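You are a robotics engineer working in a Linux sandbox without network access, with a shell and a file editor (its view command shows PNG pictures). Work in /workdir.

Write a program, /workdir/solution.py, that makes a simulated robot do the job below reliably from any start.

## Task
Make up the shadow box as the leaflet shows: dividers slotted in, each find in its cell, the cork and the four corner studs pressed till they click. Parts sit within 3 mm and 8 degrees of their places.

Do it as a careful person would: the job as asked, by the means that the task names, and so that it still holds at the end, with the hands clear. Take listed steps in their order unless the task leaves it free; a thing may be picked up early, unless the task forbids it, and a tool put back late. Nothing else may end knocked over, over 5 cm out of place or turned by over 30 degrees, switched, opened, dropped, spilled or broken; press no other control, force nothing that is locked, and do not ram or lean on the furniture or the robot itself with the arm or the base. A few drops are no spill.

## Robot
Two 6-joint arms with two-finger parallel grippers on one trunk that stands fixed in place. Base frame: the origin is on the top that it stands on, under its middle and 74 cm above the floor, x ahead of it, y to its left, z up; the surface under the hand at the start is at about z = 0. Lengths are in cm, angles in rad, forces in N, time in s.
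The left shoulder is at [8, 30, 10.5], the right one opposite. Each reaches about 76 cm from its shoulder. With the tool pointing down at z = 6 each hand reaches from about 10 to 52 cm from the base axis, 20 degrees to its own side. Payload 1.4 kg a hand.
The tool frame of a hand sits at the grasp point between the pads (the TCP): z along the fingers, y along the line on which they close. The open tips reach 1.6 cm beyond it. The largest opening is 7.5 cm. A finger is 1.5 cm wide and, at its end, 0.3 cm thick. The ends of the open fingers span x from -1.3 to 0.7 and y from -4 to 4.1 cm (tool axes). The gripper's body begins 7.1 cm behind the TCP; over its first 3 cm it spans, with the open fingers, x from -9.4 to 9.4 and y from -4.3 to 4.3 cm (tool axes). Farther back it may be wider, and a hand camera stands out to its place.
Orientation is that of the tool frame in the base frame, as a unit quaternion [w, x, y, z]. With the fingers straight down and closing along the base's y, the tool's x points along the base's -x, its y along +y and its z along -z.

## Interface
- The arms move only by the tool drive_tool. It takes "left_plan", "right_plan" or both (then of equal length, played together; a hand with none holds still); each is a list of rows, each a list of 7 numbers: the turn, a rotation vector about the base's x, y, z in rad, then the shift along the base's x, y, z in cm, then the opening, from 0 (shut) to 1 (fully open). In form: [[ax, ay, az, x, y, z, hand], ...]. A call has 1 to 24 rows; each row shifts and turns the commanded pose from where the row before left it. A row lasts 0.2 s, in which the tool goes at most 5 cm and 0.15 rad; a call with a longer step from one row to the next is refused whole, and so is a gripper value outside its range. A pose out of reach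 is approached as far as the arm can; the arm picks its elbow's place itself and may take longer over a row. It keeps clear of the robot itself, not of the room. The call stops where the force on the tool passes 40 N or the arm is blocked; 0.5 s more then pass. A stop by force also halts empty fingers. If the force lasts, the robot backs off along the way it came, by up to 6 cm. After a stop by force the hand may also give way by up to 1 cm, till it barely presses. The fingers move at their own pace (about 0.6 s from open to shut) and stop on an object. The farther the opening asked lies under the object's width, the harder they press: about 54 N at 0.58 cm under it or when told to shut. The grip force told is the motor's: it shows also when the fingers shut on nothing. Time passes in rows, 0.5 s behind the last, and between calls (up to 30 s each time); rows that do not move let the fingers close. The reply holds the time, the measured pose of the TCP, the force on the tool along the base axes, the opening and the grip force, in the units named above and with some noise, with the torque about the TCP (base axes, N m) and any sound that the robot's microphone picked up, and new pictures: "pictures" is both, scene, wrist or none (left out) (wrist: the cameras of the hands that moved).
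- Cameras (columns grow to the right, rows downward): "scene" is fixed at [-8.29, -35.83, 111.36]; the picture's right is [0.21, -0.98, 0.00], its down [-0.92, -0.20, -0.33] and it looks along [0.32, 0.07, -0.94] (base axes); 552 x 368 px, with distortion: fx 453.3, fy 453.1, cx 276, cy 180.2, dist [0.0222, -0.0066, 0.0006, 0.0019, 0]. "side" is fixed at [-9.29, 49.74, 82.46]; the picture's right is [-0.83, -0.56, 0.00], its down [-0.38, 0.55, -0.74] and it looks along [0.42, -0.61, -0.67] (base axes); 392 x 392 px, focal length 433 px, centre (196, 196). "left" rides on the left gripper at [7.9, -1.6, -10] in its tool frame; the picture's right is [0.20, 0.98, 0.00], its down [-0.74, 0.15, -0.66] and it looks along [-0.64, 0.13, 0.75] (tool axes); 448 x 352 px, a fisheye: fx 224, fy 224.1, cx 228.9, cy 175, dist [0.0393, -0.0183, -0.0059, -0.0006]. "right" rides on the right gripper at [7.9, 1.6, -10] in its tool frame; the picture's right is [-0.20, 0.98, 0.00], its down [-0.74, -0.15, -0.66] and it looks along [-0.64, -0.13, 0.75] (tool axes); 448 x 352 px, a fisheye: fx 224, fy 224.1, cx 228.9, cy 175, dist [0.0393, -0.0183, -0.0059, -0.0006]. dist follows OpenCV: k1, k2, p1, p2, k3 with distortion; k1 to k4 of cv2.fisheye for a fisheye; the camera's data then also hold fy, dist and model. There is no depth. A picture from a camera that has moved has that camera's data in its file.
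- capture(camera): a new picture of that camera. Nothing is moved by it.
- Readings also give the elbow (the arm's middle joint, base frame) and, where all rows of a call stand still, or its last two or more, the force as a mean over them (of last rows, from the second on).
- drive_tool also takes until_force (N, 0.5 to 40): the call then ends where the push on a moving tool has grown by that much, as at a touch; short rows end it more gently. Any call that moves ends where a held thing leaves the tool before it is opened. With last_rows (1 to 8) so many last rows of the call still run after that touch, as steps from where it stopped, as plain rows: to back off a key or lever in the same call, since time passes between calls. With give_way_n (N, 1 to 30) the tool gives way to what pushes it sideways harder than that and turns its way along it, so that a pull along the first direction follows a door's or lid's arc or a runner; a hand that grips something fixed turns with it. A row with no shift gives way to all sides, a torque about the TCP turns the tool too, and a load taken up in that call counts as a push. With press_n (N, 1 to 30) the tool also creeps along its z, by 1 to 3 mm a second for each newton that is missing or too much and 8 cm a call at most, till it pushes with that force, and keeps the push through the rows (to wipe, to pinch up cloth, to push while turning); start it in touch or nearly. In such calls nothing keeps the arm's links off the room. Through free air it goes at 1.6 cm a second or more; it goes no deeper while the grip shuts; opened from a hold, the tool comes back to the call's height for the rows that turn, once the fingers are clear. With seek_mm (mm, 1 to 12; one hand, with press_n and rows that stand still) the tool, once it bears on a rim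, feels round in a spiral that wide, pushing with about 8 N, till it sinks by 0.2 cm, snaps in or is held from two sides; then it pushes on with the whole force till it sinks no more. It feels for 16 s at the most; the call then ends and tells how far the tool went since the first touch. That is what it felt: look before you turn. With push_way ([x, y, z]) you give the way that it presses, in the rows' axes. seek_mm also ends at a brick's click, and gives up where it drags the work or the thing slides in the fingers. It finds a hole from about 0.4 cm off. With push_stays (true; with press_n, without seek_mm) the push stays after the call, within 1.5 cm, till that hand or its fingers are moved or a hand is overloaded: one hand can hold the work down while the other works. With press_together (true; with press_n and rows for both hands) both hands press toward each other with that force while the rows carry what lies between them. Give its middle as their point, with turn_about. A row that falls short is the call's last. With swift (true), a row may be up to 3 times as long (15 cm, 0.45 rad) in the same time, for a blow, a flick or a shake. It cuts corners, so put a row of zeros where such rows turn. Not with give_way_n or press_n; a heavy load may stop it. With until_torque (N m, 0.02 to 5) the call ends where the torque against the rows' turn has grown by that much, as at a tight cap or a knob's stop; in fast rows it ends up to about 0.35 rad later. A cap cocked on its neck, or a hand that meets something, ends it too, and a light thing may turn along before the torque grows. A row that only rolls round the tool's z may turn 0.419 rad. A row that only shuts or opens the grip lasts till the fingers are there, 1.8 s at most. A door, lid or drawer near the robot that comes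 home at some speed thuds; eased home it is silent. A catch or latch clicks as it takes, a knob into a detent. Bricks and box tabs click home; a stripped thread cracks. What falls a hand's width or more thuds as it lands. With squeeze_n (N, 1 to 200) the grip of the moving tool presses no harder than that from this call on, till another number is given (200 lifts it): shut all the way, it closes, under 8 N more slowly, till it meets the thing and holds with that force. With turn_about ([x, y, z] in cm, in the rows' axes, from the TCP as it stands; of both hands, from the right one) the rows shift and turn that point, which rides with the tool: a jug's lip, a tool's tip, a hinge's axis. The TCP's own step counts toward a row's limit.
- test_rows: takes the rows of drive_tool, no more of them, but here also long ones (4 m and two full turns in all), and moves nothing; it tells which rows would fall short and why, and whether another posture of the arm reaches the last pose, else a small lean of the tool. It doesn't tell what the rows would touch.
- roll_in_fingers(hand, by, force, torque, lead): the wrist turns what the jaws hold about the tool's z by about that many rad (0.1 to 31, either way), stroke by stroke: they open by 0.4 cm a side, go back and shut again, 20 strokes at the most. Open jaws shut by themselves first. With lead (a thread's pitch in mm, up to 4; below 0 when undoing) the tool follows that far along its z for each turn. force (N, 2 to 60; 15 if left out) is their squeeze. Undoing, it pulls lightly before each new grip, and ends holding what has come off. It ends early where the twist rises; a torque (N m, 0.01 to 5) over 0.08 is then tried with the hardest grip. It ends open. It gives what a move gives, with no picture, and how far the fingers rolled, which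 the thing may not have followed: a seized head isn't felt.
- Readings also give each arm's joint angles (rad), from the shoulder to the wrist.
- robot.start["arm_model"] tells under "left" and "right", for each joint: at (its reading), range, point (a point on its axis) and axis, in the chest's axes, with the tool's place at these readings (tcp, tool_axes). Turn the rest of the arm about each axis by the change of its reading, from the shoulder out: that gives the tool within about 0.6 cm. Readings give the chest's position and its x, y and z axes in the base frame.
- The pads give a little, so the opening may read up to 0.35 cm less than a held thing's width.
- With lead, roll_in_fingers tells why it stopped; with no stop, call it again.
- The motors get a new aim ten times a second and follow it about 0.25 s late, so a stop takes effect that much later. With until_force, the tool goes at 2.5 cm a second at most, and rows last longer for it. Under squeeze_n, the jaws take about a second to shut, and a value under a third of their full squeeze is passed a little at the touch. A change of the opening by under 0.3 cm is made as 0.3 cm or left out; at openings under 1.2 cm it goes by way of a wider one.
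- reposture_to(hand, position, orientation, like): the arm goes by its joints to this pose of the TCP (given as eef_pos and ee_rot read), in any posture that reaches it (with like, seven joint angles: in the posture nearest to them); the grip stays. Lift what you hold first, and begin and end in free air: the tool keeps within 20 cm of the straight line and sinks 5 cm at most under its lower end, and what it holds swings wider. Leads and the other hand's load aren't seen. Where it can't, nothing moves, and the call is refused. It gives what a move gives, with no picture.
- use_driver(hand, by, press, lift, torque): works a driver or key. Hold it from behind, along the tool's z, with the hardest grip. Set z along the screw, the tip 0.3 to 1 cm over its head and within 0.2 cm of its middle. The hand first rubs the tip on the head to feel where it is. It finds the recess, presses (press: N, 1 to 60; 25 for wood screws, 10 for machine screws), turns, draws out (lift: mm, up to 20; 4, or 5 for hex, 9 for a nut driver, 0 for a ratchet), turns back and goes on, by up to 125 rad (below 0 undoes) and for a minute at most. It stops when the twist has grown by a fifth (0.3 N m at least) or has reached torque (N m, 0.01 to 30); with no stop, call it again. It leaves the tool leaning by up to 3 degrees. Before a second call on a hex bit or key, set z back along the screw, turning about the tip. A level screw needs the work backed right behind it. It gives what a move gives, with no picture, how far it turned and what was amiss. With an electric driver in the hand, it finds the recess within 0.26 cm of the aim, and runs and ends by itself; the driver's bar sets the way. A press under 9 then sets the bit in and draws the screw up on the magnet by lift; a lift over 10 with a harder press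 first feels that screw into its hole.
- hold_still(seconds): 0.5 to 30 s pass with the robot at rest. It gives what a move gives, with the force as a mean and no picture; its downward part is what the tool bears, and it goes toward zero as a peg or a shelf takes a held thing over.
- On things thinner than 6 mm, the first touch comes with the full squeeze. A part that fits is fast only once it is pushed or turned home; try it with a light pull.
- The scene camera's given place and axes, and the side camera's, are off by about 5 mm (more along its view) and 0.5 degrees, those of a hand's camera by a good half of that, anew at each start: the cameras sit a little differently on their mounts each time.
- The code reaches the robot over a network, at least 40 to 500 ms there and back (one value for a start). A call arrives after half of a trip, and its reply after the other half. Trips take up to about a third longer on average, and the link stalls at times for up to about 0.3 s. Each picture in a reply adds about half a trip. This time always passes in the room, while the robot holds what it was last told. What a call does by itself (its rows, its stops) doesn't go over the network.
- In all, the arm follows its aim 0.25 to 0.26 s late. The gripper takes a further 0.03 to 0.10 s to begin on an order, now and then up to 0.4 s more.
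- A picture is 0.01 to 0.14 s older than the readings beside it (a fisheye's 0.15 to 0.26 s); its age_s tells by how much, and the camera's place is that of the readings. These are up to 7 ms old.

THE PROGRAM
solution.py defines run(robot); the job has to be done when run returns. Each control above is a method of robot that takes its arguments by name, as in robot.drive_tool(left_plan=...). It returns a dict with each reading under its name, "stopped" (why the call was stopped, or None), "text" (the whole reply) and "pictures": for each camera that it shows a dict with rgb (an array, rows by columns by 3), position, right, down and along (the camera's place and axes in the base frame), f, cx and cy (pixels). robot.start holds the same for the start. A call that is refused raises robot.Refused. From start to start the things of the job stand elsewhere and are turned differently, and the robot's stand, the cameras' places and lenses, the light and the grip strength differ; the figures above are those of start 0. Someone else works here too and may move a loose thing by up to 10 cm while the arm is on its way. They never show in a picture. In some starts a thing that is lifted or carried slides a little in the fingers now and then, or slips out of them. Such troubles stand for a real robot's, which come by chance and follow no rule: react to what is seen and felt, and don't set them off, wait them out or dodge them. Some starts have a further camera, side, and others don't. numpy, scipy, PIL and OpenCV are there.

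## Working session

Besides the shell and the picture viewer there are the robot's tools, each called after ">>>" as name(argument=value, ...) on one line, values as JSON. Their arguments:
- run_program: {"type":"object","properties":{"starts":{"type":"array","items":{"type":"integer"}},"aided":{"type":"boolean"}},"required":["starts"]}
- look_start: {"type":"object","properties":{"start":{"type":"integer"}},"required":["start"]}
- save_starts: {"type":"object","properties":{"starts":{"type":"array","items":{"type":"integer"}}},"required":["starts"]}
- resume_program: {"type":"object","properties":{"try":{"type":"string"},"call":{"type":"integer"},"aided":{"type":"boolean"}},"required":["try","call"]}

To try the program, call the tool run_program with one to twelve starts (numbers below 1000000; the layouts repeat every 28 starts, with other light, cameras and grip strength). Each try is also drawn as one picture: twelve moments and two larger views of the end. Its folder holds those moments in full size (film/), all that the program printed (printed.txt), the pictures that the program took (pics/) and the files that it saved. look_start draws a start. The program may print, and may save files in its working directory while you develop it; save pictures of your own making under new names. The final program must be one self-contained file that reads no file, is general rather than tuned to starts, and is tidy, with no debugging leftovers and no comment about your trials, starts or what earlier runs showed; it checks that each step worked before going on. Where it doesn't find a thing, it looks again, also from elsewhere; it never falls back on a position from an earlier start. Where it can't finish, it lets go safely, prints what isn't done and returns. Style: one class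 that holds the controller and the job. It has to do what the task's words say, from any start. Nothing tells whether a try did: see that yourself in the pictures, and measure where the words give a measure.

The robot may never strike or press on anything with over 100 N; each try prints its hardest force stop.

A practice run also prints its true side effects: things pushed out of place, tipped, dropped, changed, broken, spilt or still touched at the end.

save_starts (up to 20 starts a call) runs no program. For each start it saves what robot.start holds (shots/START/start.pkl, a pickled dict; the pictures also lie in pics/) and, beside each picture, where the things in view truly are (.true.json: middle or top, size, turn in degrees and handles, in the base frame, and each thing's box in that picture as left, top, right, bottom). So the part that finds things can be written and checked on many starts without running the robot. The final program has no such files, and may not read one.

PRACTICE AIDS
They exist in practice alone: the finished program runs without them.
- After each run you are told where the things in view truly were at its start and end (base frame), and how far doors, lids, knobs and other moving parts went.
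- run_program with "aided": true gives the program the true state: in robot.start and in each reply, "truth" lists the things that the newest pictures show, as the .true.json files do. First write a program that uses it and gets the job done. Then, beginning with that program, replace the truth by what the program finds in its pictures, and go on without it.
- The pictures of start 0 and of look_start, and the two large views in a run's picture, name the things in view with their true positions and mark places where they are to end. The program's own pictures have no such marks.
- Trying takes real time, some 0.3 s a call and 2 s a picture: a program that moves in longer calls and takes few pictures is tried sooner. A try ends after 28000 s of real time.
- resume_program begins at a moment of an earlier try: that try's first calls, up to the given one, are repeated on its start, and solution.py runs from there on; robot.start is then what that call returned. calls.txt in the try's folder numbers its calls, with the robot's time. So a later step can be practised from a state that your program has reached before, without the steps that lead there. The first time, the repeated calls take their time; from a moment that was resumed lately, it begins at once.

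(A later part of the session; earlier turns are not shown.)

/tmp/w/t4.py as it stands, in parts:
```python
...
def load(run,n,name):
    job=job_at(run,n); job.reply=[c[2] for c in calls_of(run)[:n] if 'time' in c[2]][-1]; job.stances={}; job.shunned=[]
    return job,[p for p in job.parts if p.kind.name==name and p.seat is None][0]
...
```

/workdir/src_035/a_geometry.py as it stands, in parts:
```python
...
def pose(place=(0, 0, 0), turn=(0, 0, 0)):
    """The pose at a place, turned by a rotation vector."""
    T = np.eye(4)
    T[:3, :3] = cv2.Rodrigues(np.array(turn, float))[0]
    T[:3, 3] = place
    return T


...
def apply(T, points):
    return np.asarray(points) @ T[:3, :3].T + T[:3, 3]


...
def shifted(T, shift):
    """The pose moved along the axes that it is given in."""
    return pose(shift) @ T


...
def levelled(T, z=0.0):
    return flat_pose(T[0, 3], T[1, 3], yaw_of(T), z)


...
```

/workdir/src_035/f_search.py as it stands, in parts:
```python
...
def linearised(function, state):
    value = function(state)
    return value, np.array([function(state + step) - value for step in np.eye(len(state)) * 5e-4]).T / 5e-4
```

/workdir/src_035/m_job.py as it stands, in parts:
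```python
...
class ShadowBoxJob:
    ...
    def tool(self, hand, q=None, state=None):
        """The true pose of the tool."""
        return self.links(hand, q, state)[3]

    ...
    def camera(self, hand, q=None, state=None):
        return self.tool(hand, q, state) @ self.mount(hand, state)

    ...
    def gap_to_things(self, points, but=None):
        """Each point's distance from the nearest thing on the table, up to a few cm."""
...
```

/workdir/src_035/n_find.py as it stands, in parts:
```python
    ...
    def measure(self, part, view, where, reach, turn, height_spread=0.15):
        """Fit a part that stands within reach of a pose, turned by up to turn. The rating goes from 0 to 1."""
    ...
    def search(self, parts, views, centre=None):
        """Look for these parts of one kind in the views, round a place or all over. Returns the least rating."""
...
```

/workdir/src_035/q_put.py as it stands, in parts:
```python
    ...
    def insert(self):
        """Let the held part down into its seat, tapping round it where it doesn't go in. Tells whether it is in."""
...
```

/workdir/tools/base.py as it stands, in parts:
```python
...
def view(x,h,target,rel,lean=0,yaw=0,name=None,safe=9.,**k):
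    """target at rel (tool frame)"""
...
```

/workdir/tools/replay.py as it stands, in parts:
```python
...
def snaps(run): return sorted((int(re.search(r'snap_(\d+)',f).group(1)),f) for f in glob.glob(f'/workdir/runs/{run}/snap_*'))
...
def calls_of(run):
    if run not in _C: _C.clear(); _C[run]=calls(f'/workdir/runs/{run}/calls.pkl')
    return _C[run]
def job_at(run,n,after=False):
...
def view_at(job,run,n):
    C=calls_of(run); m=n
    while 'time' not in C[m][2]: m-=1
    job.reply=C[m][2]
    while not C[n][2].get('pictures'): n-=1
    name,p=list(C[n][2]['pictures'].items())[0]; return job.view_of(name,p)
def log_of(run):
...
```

```bash
cd /workdir; ls tools /tmp/w | tr '\n' ' '; echo; ls shots | tr '\n' ' '; echo; grep -n "thimble" src/e_things.py; sed -n 80,95p src/f_search.py; sed -n 1,20p tools/dev.py
cat > /tmp/w/t25.py <<'E'
import sys; sys.path.insert(0,'/workdir/tools')
from replay import *
np.set_printoptions(precision=2,suppress=True,linewidth=150)
def survey_views(run):
    n=[m for m,f in snaps(run) if 'stock' in f][0]; job=job_at(run,n+1); C=calls_of(run)
    views=[view_at(job,run,m) for m in range(1,n+1) if C[m][2].get('pictures')]
    return job,[v for v in views if v.hand]
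if __name__=='__main__':
    run=sys.argv[1]; job,views=survey_views(run); print(len(views))
    for p in job.parts: print(p.kind.name,p.pose[:3,3],end='; ')
    print()
    part=[p for p in job.parts if p.kind.name==sys.argv[2]][0]; part.pose=None
    old=job.rate_candidate
    def rc(p,w,v):
        r=old(p,w,v); print(' cand',w[:2,3],'->',r[1][:2,3],'%.2f'%r[0],'overlap',np.mean(job.gap_to_things(apply(r[1],p.kind.face*(1,1,.5)))<0.2)); return r
    job.rate_candidate=rc
    print(job.search([part],views),part.pose[:2,3])
E
python /tmp/w/t25.py 035_start227 thimble
```

```text
/tmp/w: e1.py e2.py e3.py e4.py e5.py e6.py fits.pkl log.txt rack.py slid.py snapstat.py studpics.py t1.py t10.py t11.py t12.py t13.py t14.py t15.py t2.py t20.py t21.py t22.py t23.py t24.py t3.py t4.py t5.py t5.txt t6.py t7.py t8.py t8b.py t9.py  tools: __pycache__ armcal.py base.py boxcal.py boxcal2.py boxcal3.py boxtest.py build.sh bundle.py calstress.py caltest.py cam.py coldata.py dev.py devjob.py divtest.py ed.py findtest.py fingercal.py gdata.py gfit.py gfit2.py guard.py hard.py hard2.py heldtest.py kin.py layouts.py leafmoved.py leaftest.py lg.sh lib.py meas.py meas2.py mont.py moves.py partcal.py plantest.py probes.py prof.py rackcal.py replay.py seatstat.py selfcal.py show.py slidtest.py sol_forced.py sol_full.py stocktest.py sum.py sync.py trace.py up.py 
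0 1 10 11 12 13 14 15 16 17 18 19 2 20 21 22 23 24 25 26 27 3 4 5 6 7 8 9 
186:    kind_of("thimble", THIMBLE, ((-0.08, 0.02), (0.06, 0.04)), in_cell(2, -1, 1.56), 2.96, (0.3, 1.1), across(1.75)),
              (light, cells, 2.0), (light, rim, -2.0)]
    return best_matches(layers, np.arange(0, 180, 4) * DEG, allowed)[0]


def find_rack(views, allowed):
    """The dividers' rack: a dark brown plate with table all round it."""
    plate = np.array([(x, y) for x in np.arange(-5, 5.1) for y in np.arange(-8, 8.1)])
    table = top_view(views, table_likeness, PLATE)
    brown = top_view(views, lambda tones: np.clip(tones[..., WARMTH] * 5, 0, 1), PLATE)
    layers = [(table, plate, -1.0), (brown, plate, 1.0), (table, ring(RACK_WIDTH, RACK_LENGTH, (0.7, 1.7)), 2.0)]
    return best_matches(layers, np.arange(0, 180, 3) * DEG, allowed)[0]


def colour_likeness(kind, tones):
    """From 0 to 1: how like the kind's colour these are, which glare pales and shade strengthens."""
    scale = (0.12, 0.04) + 0.07 * abs(kind.colours.mean(0))
# dev helpers: recording robot wrapper and replay
from lib import *
class Rec:
    """wraps the robot, logs calls and replies (with pictures) to calls.pkl"""
    def __init__(s,robot):
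        s.r=robot; s.Refused=robot.Refused; s.f=open('calls.pkl','wb'); s.start=robot.start; s.n=0; s.truth={}
        pickle.dump(('start',{},robot.start),s.f); s.f.flush()
    def __getattr__(s,name):
        def call(**k):
            r=getattr(s.r,name)(**k); s.n+=1; pickle.dump((name,k,r),s.f); s.f.flush(); return r
        return call
def calls(path):
    f=open(path,'rb'); out=[]
    while True:
        try: out.append(pickle.load(f))
        except (EOFError,pickle.UnpicklingError): return out
class Fake:
    """kinematic stand-in that returns the start pictures"""
    class Refused(Exception): pass
    def __init__(s,n):
19
long divider [22.83 43.92  0.5 ]; short divider [35.08 44.05  0.5 ]; short divider [30.44 43.91  0.5 ]; short divider [25.96 43.85  0.5 ]; bottle [16.42 10.29  0.  ]; teal spool [ 37.57 -21.01   0.  ]; red spool [16.24 -4.96  0.  ]; cork [ 20.37 -21.46   0.  ]; large bead [32.1  -2.64  0.  ]; large cog [ 28.71 -16.47   0.  ]; small bead [ 15.24 -12.83   0.  ]; small cog [9.3  4.65 0.  ]; thimble [37.64 -8.7   0.  ]; domino [ 6.3  -7.16  0.  ]; mask [38.26 -9.72  0.  ]; corner stud [31.74 57.84  0.  ]; corner stud [36.76 54.5   0.  ]; corner stud [41.36 49.18  0.  ]; corner stud [37.67 22.25  0.  ]; 
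 cand [9.6 4.9] -> [9.92 5.13] 0.54 overlap 0.0
 cand [51.  -6.2] -> [50.66 -6.99] 0.64 overlap 0.0
 cand [10.2 25.9] -> [10.55 27.31] 0.34 overlap 0.0
 cand [ 11.1 -26.9] -> [ 11.19 -27.38] 0.21 overlap 0.0
 cand [50.7 79. ] -> [49.82 77.62] 0.27 overlap 0.0
0.63755804 [50.66 -6.99]
```

```bash
cd /workdir; sed -n 20,80p tools/dev.py; cat tools/stocktest.py; sed -n 30,62p src/f_search.py
```

```text
    def __init__(s,n):
        s.start=pickle.load(open(f'/workdir/shots/{n}/start.pkl','rb')); s.pics=dict(s.start['pictures']); s.d=dict(s.start); s.t=0
        s.T={h:pose_from_reading(s.d[h+'_eef_pos'],s.d[h+'_ee_rot']) for h in HANDS}
    def drive_tool(s,pictures=None,**k):
        from scipy.spatial.transform import Rotation as R
        for h in HANDS:
            for r in k.get(h+'_plan',[]):
                assert norm(r[:3])<=.15 and norm(r[3:6])<=5
                T=s.T[h].copy(); T[:3,:3]=pose(turn=r[:3])[:3,:3]@T[:3,:3]; T[:3,3]+=r[3:6]; s.T[h]=T; s.t+=.2
                if joint_margin(joints_for(h,T))<0: print('LIMIT',h,joints_for(h,T))
            s.d[h+'_eef_pos']=s.T[h][:3,3].tolist(); s.d[h+'_ee_rot']=np.roll(R.from_matrix(s.T[h][:3,:3]).as_quat(),1).tolist()
        s.t+=.8
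        return {**s.d,'time':s.t,'stopped':None,'text':'','pictures':dict(s.pics) if pictures else {}}
    def capture(s,camera): return {'pictures':dict(s.pics)}
class Replay:
    """returns the recorded replies in order, whatever is asked"""
    class Refused(Exception): pass
        s.c=calls(path); s.start=s.c[0][2]; s.i=0
    def __getattr__(s,name):
        def call(**k):
            s.i+=1
            assert s.c[s.i][0]==name,(s.i,s.c[s.i][0],name)
            return s.c[s.i][2]
        return call
def load_views(run):
    """a job with all recorded pictures as views (uncalibrated)"""
    R=Replay(f'/workdir/runs/{run}/calls.pkl'); job=ShadowBoxJob(R); job.views=[]
    for i,(name,k,r) in enumerate(R.c):
        if name!='capture': job.reply=r
        for n,p in (r.get('pictures') or {}).items():
            v=job.view_of(n,p); v.call=i; v.name=n; v.truth=r.get('truth'); v.reply=job.reply; job.views.append(v)
    job.calls=R.c
    return job
def bgr(view): return np.clip(view.image,0,255).astype(np.uint8)[...,::-1].copy()
def calibrated(run,fresh=False):
    job=load_views(run); f=f'/workdir/runs/{run}/cal.pkl'
    if os.path.exists(f) and not fresh: job.state,job.covariance,job.leaflet,job.table=pickle.load(open(f,'rb'))
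    else:
        allv=job.views; job.views=allv[:23]; job.map_room(); box=find_box(job.views); job.state[BOX_STATE]=*box[:2,3],yaw_of(box),0
        job.views=allv; job.calibrate(); job.views=allv[:23]; job.map_room(); job.views=allv
        pickle.dump((job.state,job.covariance,job.leaflet,job.table),open(f,'wb'))
    for v in job.views:
        if v.hand: v.camera=job.camera(v.hand,v.q); v.gripper=(inverse(job.mount(v.hand)),v.gripper[1])
    return job
# stocktest.py RUN... : redo take_stock on a run's survey, against the truth
from caltest import *
from layouts import truth,NAME
from multiprocessing import Pool
def one(run):
    last=[n for n,t,k,h in log_of(run) if t.startswith('STOCK')][0]; job=load(run,last); d=pickle.load(open(snaps(run)[0][1],'rb'))
    if run=='019_start21': job.calibrate([v for v in job.views if 30<=v.n<=52])
    else: job.state,job.covariance=d['state'],d['covariance']
    job.leaflet,job.table,job.rack=d['leaflet'],d['table'],d['rack']; views=[v for v in job.views if v.hand]
    for v in views: v.camera=job.camera(v.hand,v.q)
    log={}; old=job.assign
    def assign(parts,rated):
        if rated: log[parts[0].kind.name]=sorted([r for r,_ in rated])[::-1]
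        return old(parts,rated)
    job.assign=assign; t=time.process_time(); job.take_stock(views); tr=truth(int(run.split('start')[1])%28); s=f'{run} cpu {time.process_time()-t:.0f}'
    for k in KINDS:
        xs=[x for x in tr if NAME.get(x['name'],x['name'])==k.name]; e=[]; n=len(k.goals)
        for p in job.parts:
            if p.kind is not k: continue
            if p.pose is None: e.append('NONE')
            elif xs and 'stud' not in k.name:
                x=min(xs,key=lambda x:norm(p.pose[:2,3]-x['centre'][:2])); miss=norm(p.pose[:2,3]-x['centre'][:2])
                if miss>2: e.append('off %.0f at %.0f,%.0f'%(miss,*p.pose[:2,3]))
        r=log[k.name]+[0]
        if e or r[n-1]<.6 or r[n]>r[n-1]-.15: s+=f' | {k.name} '+' '.join(e)+' '+','.join('%.2f'%x for x in r[max(0,n-2):n+1])
    return s
if __name__=='__main__':
    runs=[os.path.basename(d) for a in sys.argv[1:] for d in sorted(glob.glob(f'/workdir/runs/{a}*'))]
    with Pool(2,maxtasksperchild=1) as P:
        for s in P.imap(one,runs): print(s,flush=True)
        weights += weight
    return total / (weights + 0.03)


def best_matches(layers, yaws, allowed=True, grid=GRID, count=1):
    """The flat poses at which a pattern scores highest, the best first.

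    A layer is (top view, points, weight); its score is the weight times the view's mean under the points.
    """
    spacing = grid[1, 0, 0] - grid[0, 0, 0]
    half = int(max(norm(points, axis=1).max() for _, points, _ in layers) / spacing) + 1
    best, best_yaw = np.full(grid.shape[:2], -9, np.float32), np.zeros(grid.shape[:2])
    for yaw in yaws:
        score = 0
        for picture, points, weight in layers:
            kernel = np.zeros((2 * half + 1,) * 2, np.float32)
            cells = np.round(points @ flat_pose(0, 0, yaw)[:2, :2].T / spacing).astype(int) + half
            np.add.at(kernel, tuple(cells.T), weight / len(points))
            score = score + cv2.filter2D(picture.astype(np.float32), -1, kernel, borderType=cv2.BORDER_CONSTANT)
        better = allowed & (score > best)
        best[better], best_yaw[better] = score[better], yaw
    peaks = np.argwhere((best >= cv2.dilate(best, np.ones((9, 9), np.uint8))) & (best > -9))
    return [flat_pose(*grid[i, j], best_yaw[i, j]) for i, j in peaks[np.argsort(-best[tuple(peaks.T)])[:count]]]


def ring(a, b, margins):
    return np.vstack([rectangle(0, 0, a + margin, b + margin, 0, 1)[:, :2] for margin in margins])


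def find_leaflet(views):
    """The leaflet's foot: a leaning sheet that hides the table, with table in front of it and beside it."""
    across = np.arange(-LEAFLET_WIDTH + 0.7, LEAFLET_WIDTH, 1.4)
    beside = np.array([side * (LEAFLET_WIDTH + gap) for side in (-1, 1) for gap in (0.7, 1.7, 2.7)])
```

```bash
cd /workdir; cat tools/caltest.py | head -30; cat tools/layouts.py | head -12; time python tools/stocktest.py 035 2>&1 | cut -c1-260
```

```text
# caltest.py RUN [first close call, last] : redo the calibration from a run's pictures
from replay import *
def load(run,last):
    C=calls_of(run); job=ShadowBoxJob(Record(start=C[0][2])); job.robot=None
    job.views=[job.view_of(n,p) for n,p in C[0][2]['pictures'].items()]
    for v in job.views: v.n=0
    for n in range(1,last+1):
        if C[n][2].get('pictures'): v=view_at(job,run,n); v.n=n; job.views.append(v)
    return job
if __name__=='__main__':
    run,a,b=sys.argv[1],int(sys.argv[2]),int(sys.argv[3]); job=load(run,b); close=[v for v in job.views if v.n>=a]
    print(job.calibrate(close),job.state[BOX_STATE])
    for h in HANDS: print(h,job.state[ERRORS[h]],job.state[MOUNT[h]])
    ims=[]
    for v in job.best_of_box([v for v in job.views if v.hand]):
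        f=job.fit_box(v); print(v.n,v.hand,'share %.2f n %d'%(f.share,f.count),'surprise %.0f'%surprise(f.clue,job.state),f.clue[0](job.state))
        if v.n>=a: ims.append(cv2.resize(draw(v,BOX,f.pose,2,r=6),None,fx=.55,fy=.55,interpolation=cv2.INTER_AREA)[::-1,::-1])
    while len(ims)%3: ims.append(ims[0]*0)
    cv2.imwrite('/workdir/v/a.png',np.vstack([np.hstack(ims[i:i+3]) for i in range(0,len(ims),3)]))
from dev import *
import glob
NAME={'tiny bottle':'bottle','large disc bead':'large bead','small disc bead':'small bead','resin mask':'mask'}
def truth(n):
    tr={}
    for f in glob.glob(f'/workdir/shots/{n}/pics/*true.json'):
        for x in json.load(open(f))['things']: tr[(x['name'],round(x['centre'][0]),round(x['centre'][1]))]=x
    return list(tr.values())
def near():
    out=[]
    for n in range(28):
        for x in truth(n):
035_start216 cpu 28 | short divider  0.88,0.87,0.81
035_start217 cpu 41 | short divider off 2 at 30,50 0.88,0.87,0.79 | large cog off 3 at 50,-12 0.68,0.53 | mask off 2 at 40,-11 0.58,0.55
035_start218 cpu 33 | short divider  0.85,0.85,0.83
035_start219 cpu 31 | large bead off 2 at 11,-47 0.87,0.00
035_start220 cpu 35 | bottle off 2 at 26,-28 0.74,0.17 | teal spool off 3 at 32,-37 0.91,0.00 | large bead off 3 at 35,-30 0.87,0.00 | large cog off 2 at 3,-16 0.95,0.20 | small bead off 3 at 37,-36 0.97,0.00 | small cog off 3 at 14,-36 0.98,0.44 | domino off 
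035_start221 cpu 36 | short divider  0.92,0.91,0.85
035_start222 cpu 34 | mask  0.77,0.65 | corner stud  1.00,0.98,0.97
035_start223 cpu 31 | red spool off 2 at 67,-34 0.79,0.00 | large cog off 2 at 67,-40 0.78,0.15 | thimble off 2 at 63,-44 0.87,0.35
035_start224 cpu 32 | long divider  0.95,0.93 | short divider  0.88,0.86,0.85 | corner stud  0.99,0.95,0.80
035_start225 cpu 35
035_start226 cpu 47 | long divider off 2 at 19,39 0.84,0.00 | short divider off 2 at 24,39 off 2 at 33,39 off 2 at 29,39 0.89,0.84,0.77 | mask  0.61,0.58
035_start227 cpu 49 | thimble off 13 at 38,-9 0.63,0.56 | mask  0.61,0.61
real	3m50.996s
user	7m13.949s
sys	0m8.361s
```

```bash
cd /workdir; cat > /tmp/w/t26.py <<'E'
import sys; sys.path.insert(0,'/workdir/tools')
from replay import *
from multiprocessing import Pool
def one(run):
    out=[]; L=log_of(run); last=None; src=None
    for n,t,k,h in L:
        m=re.match(r'PLAN .* from \[(-?\d+) (-?\d+)\]',t)
        if m: src=np.array([float(m[1]),float(m[2])]); last=None
        if t.startswith('measure '+k.name if k else 'zz') and last is None: last=n
        if t.startswith('table') and last and not k.racked:
            job=job_at(run,last); view=view_at(job,run,last)
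            P=[p for p in job.parts if p.kind is k and p.pose is not None]
            if not P: continue
            part=min(P,key=lambda p:norm(p.pose[:2,3]-src))
            f0=job.measure(part,view,part.pose,2.0,np.pi); w=levelled(f0.place,0); s=view.camera[:3,3]-w[:3,3]
            F=[job.measure(part,view,shifted(w,hh*s/s[2]),0.5,0.3,0.6) for hh in (-2,-1,0,1,2)]
            b=max(F,key=lambda f:f.rating)
            _,J=linearised(lambda st: job.tool(view.hand,view.q,st)[2:3,3],job.state)
            out.append((run,last,k.name,h,None if 'None' in t else float(t.split()[1]),f0.rating,b.rating,b.place[2,3],F[2].place[2,3],float(np.sqrt(J@job.covariance@J.T)[0,0]),[f.rating for f in F])); last=None
    return out
if __name__=='__main__':
    runs=[os.path.basename(d) for a in sys.argv[1:] for d in sorted(glob.glob(f'/workdir/runs/{a}*'))]
    with Pool(2) as P: R=[x for o in P.imap(one,runs) for x in o]
    pickle.dump(R,open('/tmp/w/t26.pkl','wb'))
E
time python /tmp/w/t26.py 034 035 031_start155 032_start161; python - <<'E'
import pickle,numpy as np
R=pickle.load(open('/tmp/w/t26.pkl','rb'))
for k in sorted({r[2] for r in R}):
    X=np.array([(r[4],r[7],r[8],r[5],r[6],r[9]) for r in R if r[2]==k and r[4] is not None])
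    print('%-12s n%3d  felt sd %.2f | best-felt %.2f±%.2f | mid-felt %.2f±%.2f | r0 %.2f min %.2f best %.2f | z-score sd %.1f'%(k,len(X),X[:,0].std(),(X[:,1]-X[:,0]).mean(),(X[:,1]-X[:,0]).std(),(X[:,2]-X[:,0]).mean(),(X[:,2]-X[:,0]).std(),X[:,3].mean(),X[:,3].min(),X[:,4].mean(),(X[:,0]/X[:,5]).std()))
for r in R:
    if r[4] is None or abs(r[4])>.65 or r[5]<.56: print(r[0],r[1],r[2],r[3],r[4],'r0 %.2f best %.2f h %.2f mid %.2f sd %.2f'%r[5:10],np.round(r[10],2))
E
```

```text
bottle       n 26  felt sd 0.18 | best-felt -0.18±0.20 | mid-felt -0.17±0.15 | r0 0.81 min 0.59 best 0.83 | z-score sd 2.5
cork         n 27  felt sd 0.31 | best-felt 0.01±0.45 | mid-felt 0.03±0.13 | r0 0.88 min 0.66 best 0.91 | z-score sd 4.0
corner stud  n103  felt sd 0.24 | best-felt -0.04±0.35 | mid-felt 0.17±0.17 | r0 0.97 min 0.82 best 0.98 | z-score sd 3.7
domino       n 25  felt sd 0.26 | best-felt 0.07±0.14 | mid-felt 0.09±0.09 | r0 0.94 min 0.83 best 0.96 | z-score sd 3.5
large bead   n 26  felt sd 0.34 | best-felt 0.11±0.15 | mid-felt 0.14±0.10 | r0 0.89 min 0.55 best 0.93 | z-score sd 4.7
large cog    n 25  felt sd 0.28 | best-felt 0.17±0.15 | mid-felt 0.17±0.10 | r0 0.90 min 0.64 best 0.93 | z-score sd 3.8
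mask         n 29  felt sd 0.19 | best-felt 0.07±0.09 | mid-felt 0.09±0.08 | r0 0.86 min 0.69 best 0.87 | z-score sd 3.0
red spool    n 27  felt sd 0.24 | best-felt -0.01±0.20 | mid-felt -0.04±0.15 | r0 0.89 min 0.76 best 0.91 | z-score sd 3.4
small bead   n 26  felt sd 0.24 | best-felt 0.22±0.19 | mid-felt 0.09±0.13 | r0 0.88 min 0.58 best 0.91 | z-score sd 3.2
small cog    n 26  felt sd 0.22 | best-felt 0.08±0.30 | mid-felt 0.10±0.09 | r0 0.91 min 0.76 best 0.93 | z-score sd 3.1
teal spool   n 26  felt sd 0.27 | best-felt 0.05±0.20 | mid-felt 0.02±0.09 | r0 0.85 min 0.73 best 0.88 | z-score sd 3.5
thimble      n 29  felt sd 0.21 | best-felt 0.28±0.56 | mid-felt 0.11±0.31 | r0 0.70 min 0.52 best 0.75 | z-score sd 3.3
034_start206 580 corner stud left -0.76 r0 1.00 best 1.00 h -0.62 mid -0.36 sd 0.06 [0.95 1.   1.   1.   0.44]
034_start210 349 mask right None r0 0.92 best 0.92 h 0.20 mid 0.15 sd 0.07 [0.51 0.92 0.92 0.92 0.45]
034_start210 527 corner stud left None r0 0.91 best 1.00 h 0.29 mid 0.29 sd 0.07 [0.71 0.88 1.   0.97 0.91]
034_start211 234 cork left 0.91 r0 0.77 best 0.89 h 1.03 mid 0.76 sd 0.08 [0.7  0.56 0.87 0.89 0.89]
035_start216 188 red spool right None r0 0.84 best 0.88 h -0.35 mid -0.22 sd 0.06 [0.87 0.88 0.86 0.85 0.79]
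035_start216 194 red spool right None r0 0.94 best 0.97 h -0.59 mid -0.32 sd 0.07 [0.97 0.96 0.97 0.96 0.95]
035_start217 214 large bead left 0.72 r0 0.55 best 0.86 h 0.97 mid 0.89 sd 0.08 [0.32 0.8  0.85 0.86 0.86]
035_start217 254 large cog right None r0 0.58 best 0.96 h -1.33 mid -0.90 sd 0.13 [0.96 0.93 0.86 0.79 0.29]
035_start217 263 large cog right None r0 0.83 best 0.97 h -0.74 mid -0.63 sd 0.15 [0.93 0.97 0.97 0.93 0.38]
035_start219 306 thimble right 0.09 r0 0.52 best 0.61 h 0.46 mid 0.46 sd 0.06 [0.31 0.56 0.61 0.53 0.52]
035_start220 184 red spool left None r0 0.84 best 0.92 h 0.64 mid 0.42 sd 0.06 [0.75 0.88 0.89 0.9  0.92]
035_start220 252 large cog right None r0 0.94 best 0.97 h 0.46 mid 0.26 sd 0.11 [0.65 0.94 0.96 0.96 0.97]
035_start224 415 corner stud left -0.66 r0 1.00 best 1.00 h -0.86 mid -0.27 sd 0.08 [1. 1. 1. 1. 1.]
035_start227 344 thimble right -0.46 r0 0.55 best 0.69 h 0.80 mid 0.05 sd 0.07 [0.   0.65 0.54 0.69 0.62]
035_start227 384 thimble right -0.41 r0 0.56 best 0.72 h 0.85 mid 0.38 sd 0.08 [0.   0.67 0.63 0.72 0.57]
031_start155 216 cork left 1.03 r0 0.66 best 0.91 h 0.74 mid 0.74 sd 0.08 [0.51 0.55 0.91 0.91 0.89]
032_start161 235 large bead left 0.87 r0 0.85 best 0.91 h 0.51 mid 0.71 sd 0.08 [0.91 0.91 0.89 0.89 0.87]
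032_start161 255 large cog right -0.97 r0 0.66 best 0.97 h -1.14 mid -0.88 sd 0.07 [0.97 0.97 0.96 0.96 0.44]
real	1m20.445s
user	2m35.128s
sys	0m1.641s
```

```bash
cd /workdir; for r in 034_start210 035_start216 035_start220 033_start182; do grep -B6 "table None" runs/$r/log.txt | cut -c1-190 | grep -v "measure\|SEATED\|box share\|glide rise\|ease"; done | head -60; grep -n "domino" -A14 runs/035_start216/log.txt | grep -i "domino\|regrip\|insert\|MISPL" | cut -c1-150;  grep -n "domino" -A14 runs/035_start218/log.txt | grep -i "domino\|regrip\|insert\|MISPL" | cut -c1-150;  grep -n "domino" -A14 runs/035_start226/log.txt | grep -i "domino\|regrip\|insert\|MISPL" | cut -c1-150
```

```text
#351 t626 drive False None ["right hand out of reach, approached as far as the arm can: row 4 (row 4: the arm would meet the robot's body; short by 0.4 cm and 0.0 rad)"]
#352 t626 drive False None ["right hand out of reach, approached as far as the arm can: row 1 (row 1: the arm would meet the robot's body; short by 1.4 cm and 0.052 rad)"]
#352 t626  settle True n 3 err [-0.01 0.48 0.41] 
#353 t627 drive False None ["right hand out of reach, approached as far as the arm can: row 1 (row 1: the arm would meet the robot's body; short by 0.5 cm and 0.0 rad)"]
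#353 t627  glide feel_table  err [-0.01 0.48 2.06] F [-1 2 3] 
#353 t627  table None
--
#506 t872 ANCHOR
#507 t876   anchor -> None 
#528 t889 drive False None ["left hand out of reach, approached as far as the arm can: row 1 (row 1: the arm would meet the robot's body; short by 3.7 cm and 0.017 rad)"]
#529 t890 drive False None ["left hand out of reach, approached as far as the arm can: row 1 (row 1: the arm would meet the robot's body; short by 4.5 cm and 0.0 rad)"]
#529 t890  settle False n 2 err [0.05 0.03 4.66] 
#529 t890  table None
#185 t392 PLAN red spool right lean 10  cost 8.7 w2.4/3.7 lead 0 gap 0.3 from [12 -37] to [28 -7] 
#189 t404 drive False None ["right hand out of reach, approached as far as the arm can: row 2 (row 2: the arm would meet the robot's body; short by 2.8 cm and 0.0 rad)"]
#190 t405 drive False None ["right hand out of reach, approached as far as the arm can: row 1 (row 1: the arm would meet the robot's body; short by 3.9 cm and 0.0 rad)"]
#190 t405  settle False n 2 err [-0.14 -0.06 3.62] 
#190 t405  table None
--
#197 t421 drive False None ["right hand out of reach, approached as far as the arm can: row 4 (row 4: the arm would meet the robot's body; short by 0.4 cm and 0.017 rad)"]
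#198 t422 drive False None ["right hand out of reach, approached as far as the arm can: row 1 (row 1: the arm would meet the robot's body; short by 1.6 cm and 0.035 rad)"]
#198 t422  settle True n 4 err [0.19 -0.10 0.51] 
#199 t423 drive False None ["right hand out of reach, approached as far as the arm can: row 1 (row 1: the arm would meet the robot's body; short by 0.4 cm and 0.0 rad)"]
#199 t423  glide feel_table  err [0.19 -0.09 2.16] F [2 -3 10] 
#199 t423  table None
#179 t367 PLAN red spool left lean 10  cost 2.3 w2.4/4.3 lead 0 gap 1.7 from [6 -6] to [39 7] 
#185 t382  settle True n 1 err [0.05 0.13 -0.04] 
#186 t383 drive False None ["left hand out of reach, approached as far as the arm can: row 3 (row 3: the arm would meet the robot's body; short by 0.4 cm and 0.0 rad)"]
#186 t383  glide feel_table  err [0.08 0.03 0.97] F [0 -0 -0] 
#186 t383  table None
--
#249 t489 PLAN large cog right lean 10  cost 2.2 w3.4/5.3 lead 0 gap 2.2 from [3 -16] to [22 3] 
#256 t502  settle True n 4 err [-0.13 0.45 0.18] 
#257 t504 drive False None ["right hand out of reach, approached as far as the arm can: row 4 (row 4: the arm would meet the robot's body; short by 0.3 cm and 0.0 rad)"]
#257 t504  glide feel_table  err [-0.23 0.73 1.41] F [-3 3 18] 
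#257 t504  table None
#358 t628 drive False None ["right hand out of reach, approached as far as the arm can: row 3 (row 3: the arm would meet the robot's body; short by 0.4 cm and 0.0 rad)"]
#359 t628 drive False None ["right hand out of reach, approached as far as the arm can: row 1 (row 1: the arm would meet the robot's body; short by 1.6 cm and 0.052 rad)"]
#359 t628  settle True n 3 err [-0.05 0.48 0.46] 
#360 t629 drive False None ["right hand out of reach, approached as far as the arm can: row 1 (row 1: the arm would meet the robot's body; short by 0.5 cm and 0.017 rad)"]
#360 t629  glide feel_table  err [-0.05 0.48 2.11] F [-0 2 -2] 
#360 t629  table None
--
#470 t820 PLAN corner stud right lean 20  cost 6.8 w1.2/2.5 lead 0 gap 0.8 from [5 17] to [33 -23] 
#485 t830 PLAN corner stud left lean 20  cost 6.9 w1.2/2.5 lead 0 gap 0.7 from [5 17] to [9 0] relay
#498 t846 drive False None ["left hand out of reach, approached as far as the arm can: row 1 (row 1: the arm would meet the robot's body; short by 3.5 cm and 0.017 rad)"]
#499 t846 drive False None ["left hand out of reach, approached as far as the arm can: row 1 (row 1: the arm would meet the robot's body; short by 4.4 cm and 0.017 rad)"]
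#499 t846  settle False n 2 err [0.03 -0.17 4.39] 
#499 t846  table None
372:#374 t757 PLAN domino right lean 0  cost 1.4 w2.2/4.2 lead 0 gap 3.9 from [-0 -47] to [21 -13] 
373:#377 t765  measure domino 0.97 [0.33 -0.08 0.22 -0.01]
397:#395 t797 UNSEEN domino rating 0.99 share 0.99 n 98 [0.03 -0.12 -0.00] [-34 4 8]
399:#397 t800 UNSEEN domino rating 0.98 share 0.98 n 95 [-0.09 -0.17 0.01] [-28 23 -23]
401:#399 t805 SEATED domino rating 0.97 share 0.97 n 94 [-0.03 -0.20 0.03] [-17 24 -8]
551:#520 t1034 UNSEEN domino rating 0.00 share 0.00 n 0 [0.00 0.00 0.00] [0 0 0]
563:#522 t1040 UNSEEN domino rating 0.99 share 0.99 n 96 [-0.09 -0.17 0.01] [-29 20 -25]
569:#524 t1045 SEATED domino rating 0.99 share 0.99 n 96 [-0.03 -0.19 0.04] [-23 27 -5]
359:#392 t722 PLAN domino right lean 10  cost 2.1 w2.2/4.2 lead 0 gap 12.6 from [29 -18] to [24 13] 
360:#396 t732  measure domino 0.94 [0.09 0.24 -0.04 -0.00]
386:#421 t775 UNSEEN domino rating 0.97 share 0.97 n 96 [-0.01 -0.19 0.00] [-43 -2 6]
388:#423 t778 SEATED domino rating 0.92 share 0.92 n 86 [-0.04 -0.26 0.03] [-10 10 -7]
554:#559 t1004 UNSEEN domino rating 0.90 share 0.90 n 87 [-0.23 -0.35 0.05] [-51 45 -17]
561:#561 t1008 SEATED domino rating 0.98 share 0.98 n 94 [-0.10 -0.25 0.02] [-7 28 -13]
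340:#351 t692 PLAN domino right lean 20  cost 2.8 w2.2/4.2 lead 0 gap 2.1 from [5 -9] to [25 14] 
341:#355 t703  measure domino 0.89 [-0.02 0.38 0.19 -0.01]
378:#387 t766 UNSEEN domino rating 0.98 share 0.98 n 96 [-0.02 -0.03 0.02] [-45 0 -18]
380:#389 t770 SEATED domino rating 0.89 share 0.89 n 84 [-0.07 -0.13 0.02] [-8 14 -35]
609:#577 t1107 UNSEEN domino rating 0.93 share 0.93 n 90 [-0.27 -0.13 0.05] [-37 39 -69]
616:#579 t1112 SEATED domino rating 0.91 share 0.91 n 86 [-0.08 -0.10 0.02] [-8 15 -36]
```

```bash
cd /workdir; sed -n 340,380p runs/035_start226/log.txt | cut -c1-150; sed -n 1,275p src/q_put.py
```

```text
#351 t692 PLAN domino right lean 20  cost 2.8 w2.2/4.2 lead 0 gap 2.1 from [5 -9] to [25 14] 
#355 t703  measure domino 0.89 [-0.02 0.38 0.19 -0.01]
#356 t706  settle True n 1 err [0.06 0.06 0.27] 
#357 t708  glide feel_table  err [0.06 0.12 0.69] F [1 -2 8] 
#357 t708  table 0.14
#359 t712  settle True n 2 err [-0.08 0.08 0.05] 
#360 t714  close True 2.1 26.4 [-0.00 -0.09 0.08]
#361 t716  glide rise  err [0.01 -0.24 -0.42] F [-0 -1 -1] 
#361 t716  held merit 0.82 [-0.14 -0.01 0.05] [9 -0 -4]  
#361 t716 pick True
#363 t721  box share 0.92 n 294 [0.17 0.20 0.07] [1 1 -4]
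#363 t721  held merit 0.71 [-0.01 -0.00 -0.00] [11 0 -2]  
#364 t723  settle True n 1 err [0.04 -0.10 -0.32] miss [-0.02 0.13 0.35] -1
#365 t723  box share 0.89 n 255 [0.02 -0.01 0.08] [-0 2 -2]
#365 t723  held merit 0.77 [0.01 -0.01 -0.00] [1 -0 1]  miss [-0.08 0.16 0.33] 2
#366 t726  settle True n 1 err [-0.04 0.03 -0.04] miss [0.04 -0.04 0.47] -2
#367 t727  glide lower_to  err [-0.03 -0.09 0.59] F [0 3 3] miss [0.04 0.08 0.14] -1
#368 t732  WIGGLE insert miss [-0.12 0.05 -0.02] 5
#369 t733  glide ease  err [0.03 0.02 0.02] F [1 2 0] miss [-0.15 0.02 0.01] 3
#370 t733  box share 0.88 n 251 [-0.01 -0.06 0.08] [-1 2 0]
#370 t733  held merit 0.77 [-0.01 -0.00 0.00] [3 -0 1]  miss [-0.21 0.03 -0.00] 4
#373 t740  settle True n 3 err [0.00 -0.05 0.02] miss [-0.00 0.04 0.54] -2
#374 t742  glide lower_to  err [-0.02 -0.11 0.59] F [0 4 3] miss [0.03 0.10 0.14] -1
#375 t747  WIGGLE insert miss [-0.15 0.02 -0.06] -1
#376 t748  glide ease  err [0.10 -0.08 0.05] F [1 1 0] miss [-0.24 0.09 -0.01] -3
#377 t748  box share 0.87 n 248 [0.01 0.03 0.08] [1 2 -0]
#377 t748  held merit 0.78 [-0.00 -0.00 -0.00] [-1 -0 2]  miss [-0.18 0.08 -0.01] -0
#379 t752  settle True n 2 err [-0.02 0.04 -0.06] miss [0.09 -0.04 0.46] 3
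#380 t754  glide lower_to  err [-0.03 -0.03 0.59] F [1 3 4] miss [0.11 0.03 0.14] -1
#381 t759  WIGGLE insert miss [0.08 -0.13 0.16] -3
#382 t760  glide work_in 3 err [0.07 0.02 0.50] F [-1 -3 4] miss [-0.01 -0.04 0.05] -3
#383 t762  glide ease  err [0.04 0.01 0.16] F [2 6 1] miss [-0.05 -0.06 0.21] -4
#384 t762  box share 0.87 n 246 [-0.00 0.04 0.11] [2 3 -0]
#384 t762  held merit 0.82 [0.00 0.00 -0.00] [-0 -0 -1]  miss [-0.02 -0.06 0.18] -5
#384 t762 insert True miss [-0.02 -0.06 0.18] -5
#385 t763  glide ease  err [-0.04 0.02 -0.03] F [-0 1 -0] 
#387 t766  glide rise  err [-0.05 0.01 0.21] F [-1 -3 -1] 
#387 t766  box share 0.89 n 309 [-0.00 -0.08 0.07] [0 -0 2]
#387 t766 UNSEEN domino rating 0.98 share 0.98 n 96 [-0.02 -0.03 0.02] [-45 0 -18]
#389 t770  box share 0.82 n 310 [0.00 -0.11 -0.11] [-3 0 0]
#389 t770 SEATED domino rating 0.89 share 0.89 n 84 [-0.07 -0.13 0.02] [-8 14 -35]

    # ---- putting in

    def match_held(self, view, spread, steps):
        """The held part's best fit in a picture, starting from each [shift, turn] about the spot where it is pinched."""
        held, kind = self.held, self.held.part.kind
        eye = inverse(self.mount(held.hand))
        expected, tool = eye @ held.pose, inverse(held.pose)
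        brightness = np.median(sample(view.image, project(view.lens, apply(expected, kind.face))[None]))
        bare = Record(image=view.image * np.float32(np.clip(60 / (brightness + 1), 1, 3)), tones=view.tones, lens=view.lens,
                      clear=np.full_like(view.clear, 255))
        fingers = [(fingers_model(held.width - 0.1), eye)]
        pinch = flat_pose(*apply(tool, (0, 0, 1))[:2], np.arctan2(-tool[0, 1], tool[1, 1]), kind.band[1] - 0.4)

        def moved(step):
            return nudged(pinch, step) @ inverse(pinch)

        _, J = linearised(lambda step: offset(np.eye(4), moved(step)), np.zeros(6))
        spread = J @ np.diag(np.array(spread) ** 2) @ J.T
        fits = [fit(bare, kind.solid, expected, spread, (2.5, 2, 1.5, 1.5), expected @ moved(step), fingers) for step in steps]
        for found in fits:
            found.shift = norm(offset(expected @ pinch, found.pose @ pinch)[:3])
            found.merit = found.share * (0.4 + 0.6 * looks_like(kind, bare, found.pose)) - 0.1 * found.shift
        return max(fits, key=lambda each: each.merit)

    def fit_held(self, view):
        """Correct the held part's pose in the tool's axes by a picture, also where it has slid in the fingers."""
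        held, kind = self.held, self.held.part.kind
        yaw = 0.01 if kind.period == np.pi else 0.04 if kind.period else 1e-4
        found = self.match_held(view, [0.2, 0.03, 0.01, 0.006, 0.012, yaw], [(x, 0, 0, 0, 0, 0) for x in np.linspace(-0.5, 0.5, 9)])
        if found.shift > 0.22 or found.merit < 0.6:
            steps = [(x, 0, z, 0, pitch / kind.radius, 0) for x in np.linspace(-0.9, 0.9, 7) for z in (0.3, 0.1, -0.1, -0.35, -0.6)
                     for pitch in ((-0.3, 0, 0.3) if kind.racked else (0,))]
            slid = self.match_held(view, [0.4, 0.03, 0.3, 0.01, 0.15 if kind.racked else 0.04, yaw], steps)
            if slid.merit > max(0.6, found.merit + (0.15 if found.shift < 0.22 else -0.05)) and max(slid.shift, found.shift) > 0.22:
                found, held.doubt = slid, 0.3
        if found.merit > min(0.6, 0.35 + found.shift / 3):
            held.pose = self.mount(held.hand) @ found.pose
            if kind.pressed and found.shift > 0.6:
                held.taps = len(TAPS)  # too near the pads' edge to be pressed; it has to be taken anew

    def sight_box(self, view):
        """The box's pose as this picture shows it, even if it was moved; None where it doesn't show."""
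        def fitted(shift, turn):
            others = [(part.kind.solid, inverse(view.camera) @ part.pose) for part in self.parts
                      if part.seat is None and part.pose is not None and shift < 1]
            if self.held:
                others.append((self.held.part.kind.solid, inverse(self.mount(view.hand)) @ self.held.pose))
            self.covariance[BOX_STATE, BOX_STATE] += np.diag([shift, shift, turn, 0]) ** 2
            return self.fit_box(view, others)

        found = fitted(0.05, 0.003)
        if found.share < 0.76:
            covariance = self.covariance.copy()
            elsewhere = fitted(4, 0.1)
            if elsewhere.good and elsewhere.share > found.share + 0.08:
                self.learn([elsewhere.clue])
                view.camera = self.camera(view.hand, view.q)
                found = fitted(0.2, 0.02)
            else:
                self.covariance = covariance
        if not found.good:
            return None
        self.learn([found.clue])
        view.camera = self.camera(view.hand, view.q)
        return view.camera @ found.pose

    def find_box_again(self, hand):
        """Look for the box from other places. Tells whether it was found."""
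        for q in self.box_views(hand, 4):
            view = self.look_from(hand, q)
            if view and self.sight_box(view) is not None:
                return True
        return False

    def stance_with_load(self, where):
        """The best way for the hand to stand with the held part at this pose, or None."""
        return self.stance(self.held.hand, self.held.part, where, Record(width=self.held.width, pose=inverse(self.held.pose)))

    def deliver(self, goal):
        """Carry the held part to its goal in the box, put it in and let go. Tells whether it is in."""
        held, hand, kind = self.held, self.held.hand, self.held.part.kind
        for _ in range(8):
            expected = self.box()
            stance = self.stance_with_load(expected @ goal) if self.holding() and held.taps < len(TAPS) else None
            if stance is None:
                return False
            view = self.hover(hand, stance)
            if view is None or not self.holding():
                continue
            held.seat, held.opening, held.box = goal @ stance.spin, stance.opening, self.sight_box(view)
            if held.box is None and not self.find_box_again(hand):
                return False
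            if held.box is not None and norm(offset(expected @ held.seat, self.box() @ held.seat)[:2]) < 1.5:
                self.fit_held(view)
                if self.insert() or self.clicked:
                    self.let_go(stance.opening)
                    held.part.seat, held.part.home = goal, bool(self.clicked) or not kind.pressed
                    return True
                self.ease(hand)
                self.rise(hand)
                if kind.racked:
                    self.square_up()
                if norm(offset(expected, self.box())[:2]) > 1.5:
                    held.taps = 0
                elif not kind.racked or held.taps > 2:
                    self.shun(hand, stance, 2)
                    return False
        return False

    def tool_at(self, height, aside=(0, 0)):
        """The tool's pose with the held part this high over its seat, and aside of it along the fingers' width and across."""
        T = self.held.box @ self.held.seat @ inverse(self.held.pose)
        return shifted(T, apply(flat_pose(0, 0, yaw_of(T)), (*aside, height)))

    def miss(self):
        """How far the held part lies from its seat, in the seat's axes."""
        return offset(self.held.box @ self.held.seat, self.tool(self.held.hand) @ self.held.pose)

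    def look_closely(self):
        """Measure the box and the held part anew. Returns how much that changes the tool's goal."""
        view, before = self.look(self.held.hand), self.tool_at(0)
        self.held.box = self.sight_box(view)
        if self.held.box is None or not self.holding():
            return np.inf
        self.fit_held(view)
        return norm(offset(before, self.tool_at(0))[:3])

    def lower_to(self, height, aside):
        return self.glide(self.held.hand, self.tool_at(max(height - self.held.doubt, -0.45), aside), step=0.3, still=1)

    def insert(self):
        """Let the held part down into its seat, tapping round it where it doesn't go in. Tells whether it is in."""
        held, hand, kind = self.held, self.held.hand, self.held.part.kind
        depth, lever, shallow = kind.entry - held.seat[2, 3], kind.radius * kind.racked, kind.shallow
        for _ in range(3):
            change = self.look_closely() if self.settle(hand, self.tool_at(depth + 0.45 + held.doubt), 0.3, lever) else np.inf
            if change > 1.5:
                return False
            if change < 0.3:
                break
        while held.taps < len(TAPS):
            aside, slack, went_in = TAPS[held.taps] * (2 if kind.pressed else 1), 0.015 * held.taps, False
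            held.taps += 1
            if not (self.settle(hand, self.tool_at(depth + 0.3 + held.doubt, aside), kind.play, lever)
                    and self.lower_to(depth - 0.75, aside)):
                return False
            entered, height = depth - (0.33 if kind.racked else 0.28 if kind.pressed else min(0.15, depth / 2)), self.miss()[2]
            if kind.racked and (height > depth - 0.55 or self.reply[hand + "_force"][2] > 3):
                self.lower_to(depth - 0.4, aside)
                self.wiggle(0.25 + slack)
                self.lower_to(depth - 0.75, aside)
                entered = np.clip(height - 0.2, depth - 0.62, entered)
            elif (slack or shallow) and height > entered and not self.clicked:
                self.wiggle(0.25 + slack)
            touch, excess = self.tool(hand), self.miss()[2] - entered - slack
            if excess > (0.35 if shallow else 0.18 if kind.pressed else 0) and not self.clicked:
                self.bear_on(self.miss()[2] - depth)
            elif kind.pressed:
                self.press(touch, hard=excess < 0)
                if self.clicked is not None:
                    return self.fasten(touch)
                went_in = excess < 0 and self.miss()[2] > -0.6
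                if not went_in and self.tool(hand)[2, 3] < touch[2, 3] - 0.2:
                    held.taps = len(TAPS)  # it has slid in the fingers and has to be taken anew
            else:
                went_in = self.work_in(aside, 0.2 + slack + held.doubt + 0.25 * shallow, min(0.5, depth / 4))
                if kind.racked or (went_in and not shallow and norm(self.miss()[:2]) < 0.45):
                    return went_in
                self.ease(hand)
            if self.look_closely() > 1.5:
                return False
            if went_in and norm(self.miss()[:2]) < (0.5 if kind.pressed else 0.14 + slack if shallow else 0.3):
                return not kind.pressed or self.fasten(touch)
        return False

    def work_in(self, aside, enough, enough_if_firm):
        """Push the held part down till it stops, and wiggle it where that is too soon. Tells whether it got low enough."""
        for push in (3, 5, 7):
            before = np.inf
            while 0.05 < self.miss()[2] < before - 0.45:
                before = self.miss()[2]
                if not self.glide(self.held.hand, self.tool_at(max(before - 0.8, -0.45), aside), push, step=0.5, still=1):
                    return False
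            stop = self.miss()[2]
            if stop > enough and push < 7:
                self.wiggle(0.3)
            if self.miss()[2] < enough or (push == 3 and stop - 0.07 < self.miss()[2] < enough_if_firm):
                return True
        return False

    def wiggle(self, radius):
        """Circle the held part round where it is aimed at, and turn it to and fro unless it is round."""
        hand, twist = self.held.hand, 0.06 * radius * (self.held.part.kind.period > 1)
        centre, place = self.aim[hand], pose(self.aim[hand][:3, 3])
        circling = [place @ flat_pose(radius * np.cos(angle), radius * np.sin(angle), twist * np.sin(1.5 * angle)) @ inverse(place) @ centre
                    for angle in np.linspace(0, 4 * np.pi, 19)]
        self.drive(hand, [*circling, centre], still=1)

    def bear_on(self, excess):
        """Correct a slid part's pose along the camera's line of sight, as it touches what it seems to lie above by excess."""
        held = self.held
        if abs(excess) < 3 * held.doubt:
            sight = (inverse(held.pose) @ self.mount(held.hand))[:3, 3]
            held.pose, held.doubt = held.pose @ pose(-excess * sight / sight[2]), 0.0

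    def press(self, touch, hard=True):
        """Press the held part on from the tool's pose at the first touch, harder and harder till it clicks, then only lightly."""
        hand, T = self.held.hand, raised(touch, -0.3)
        for push in (6, 12, 18, 21.5, 25, 29) if hard else (6, 12, 18):
            if self.clicked or not self.glide(hand, T, push, step=0.6, still=1):
                break
        self.glide(hand, T, 1, step=0.8)

    def fasten(self, touch):
        """Open the fingers round a pressed part; while it isn't home then, grip it anew where it stands and press again."""
        hand = self.held.hand
        for higher in (0.2, 0.3, 0.1, None):
            self.drive(hand, grip=self.held.opening, still=2)
            if self.clicked or higher is None or not self.settle(hand, raised(touch, higher), 0.1, upright=1):
                return True
            self.drive(hand, grip=0, still=2)
            self.press(raised(touch, higher))

    def ease(self, hand):
        """Take back the push on the tool."""
        self.glide(hand, self.tool(hand), step=1.5)

    def let_go(self, opening):
        """Ease the push, open the fingers and leave upward. Returns where the part was left."""
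        hand = self.held.hand
        self.ease(hand)
        where = self.tool(hand) @ self.held.pose
        self.drive(hand, grip=opening, still=1)
        self.held = None
        self.rise(hand, step=1.0, still=1, picture=True)
        return where

    def over_table(self, target=None):
        """Take the held part over the target, then over one free spot after another. Yields its pose there, the stance and a view."""
        held, hand = self.held, self.held.hand
        spots, here = self.free_spots(held.part), self.tool(hand) @ held.pose
        strain = (norm(spots - SHOULDER[hand][:2], axis=1) - 33) ** 2 / 4 + norm(spots - here[:2, 3], axis=1)
        turns = np.arange(0, held.part.kind.period + 0.01, np.pi / 4)
        for where in [target] * (target is not None) + [flat_pose(*spots[i], yaw) for i in np.argsort(strain)[:40:2] for yaw in turns]:
            stance = self.room_round(held.part, where) > 1.7 and self.stance_with_load(where)
            view = stance and self.hover(hand, stance)
            if not self.holding():
                return
            if view:
                yield where @ stance.spin, stance, view

    def square_up(self):
        """Press the held divider on the table, which turns it back where it has pivoted in the fingers, and feel how high it is held."""
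        hand = self.held.hand
        for where, _, _ in self.over_table():
            T = where @ inverse(self.held.pose)
            pressed = self.settle(hand, raised(T, 2.0), 0.3) and self.glide(hand, T, 13, step=0.4, still=2)
            self.ease(hand)
            height = self.feel_table(hand, T) if pressed else None
            self.rise(hand)
            if height is not None:
                self.held.doubt = 0.4
                return self.bear_on(height)

    def set_down(self, target=None):
        """Set the held part down on the table, at the target or else at a free spot. Tells whether it stands there."""
        held, hand = self.held, self.held.hand
        for where, stance, view in self.over_table(target):
            self.fit_held(view)
            if self.feel_table(hand, where @ inverse(held.pose)) is not None:
                held.part.pose = levelled(self.let_go(stance.opening))
                return True
            self.rise(hand)
        return False
```

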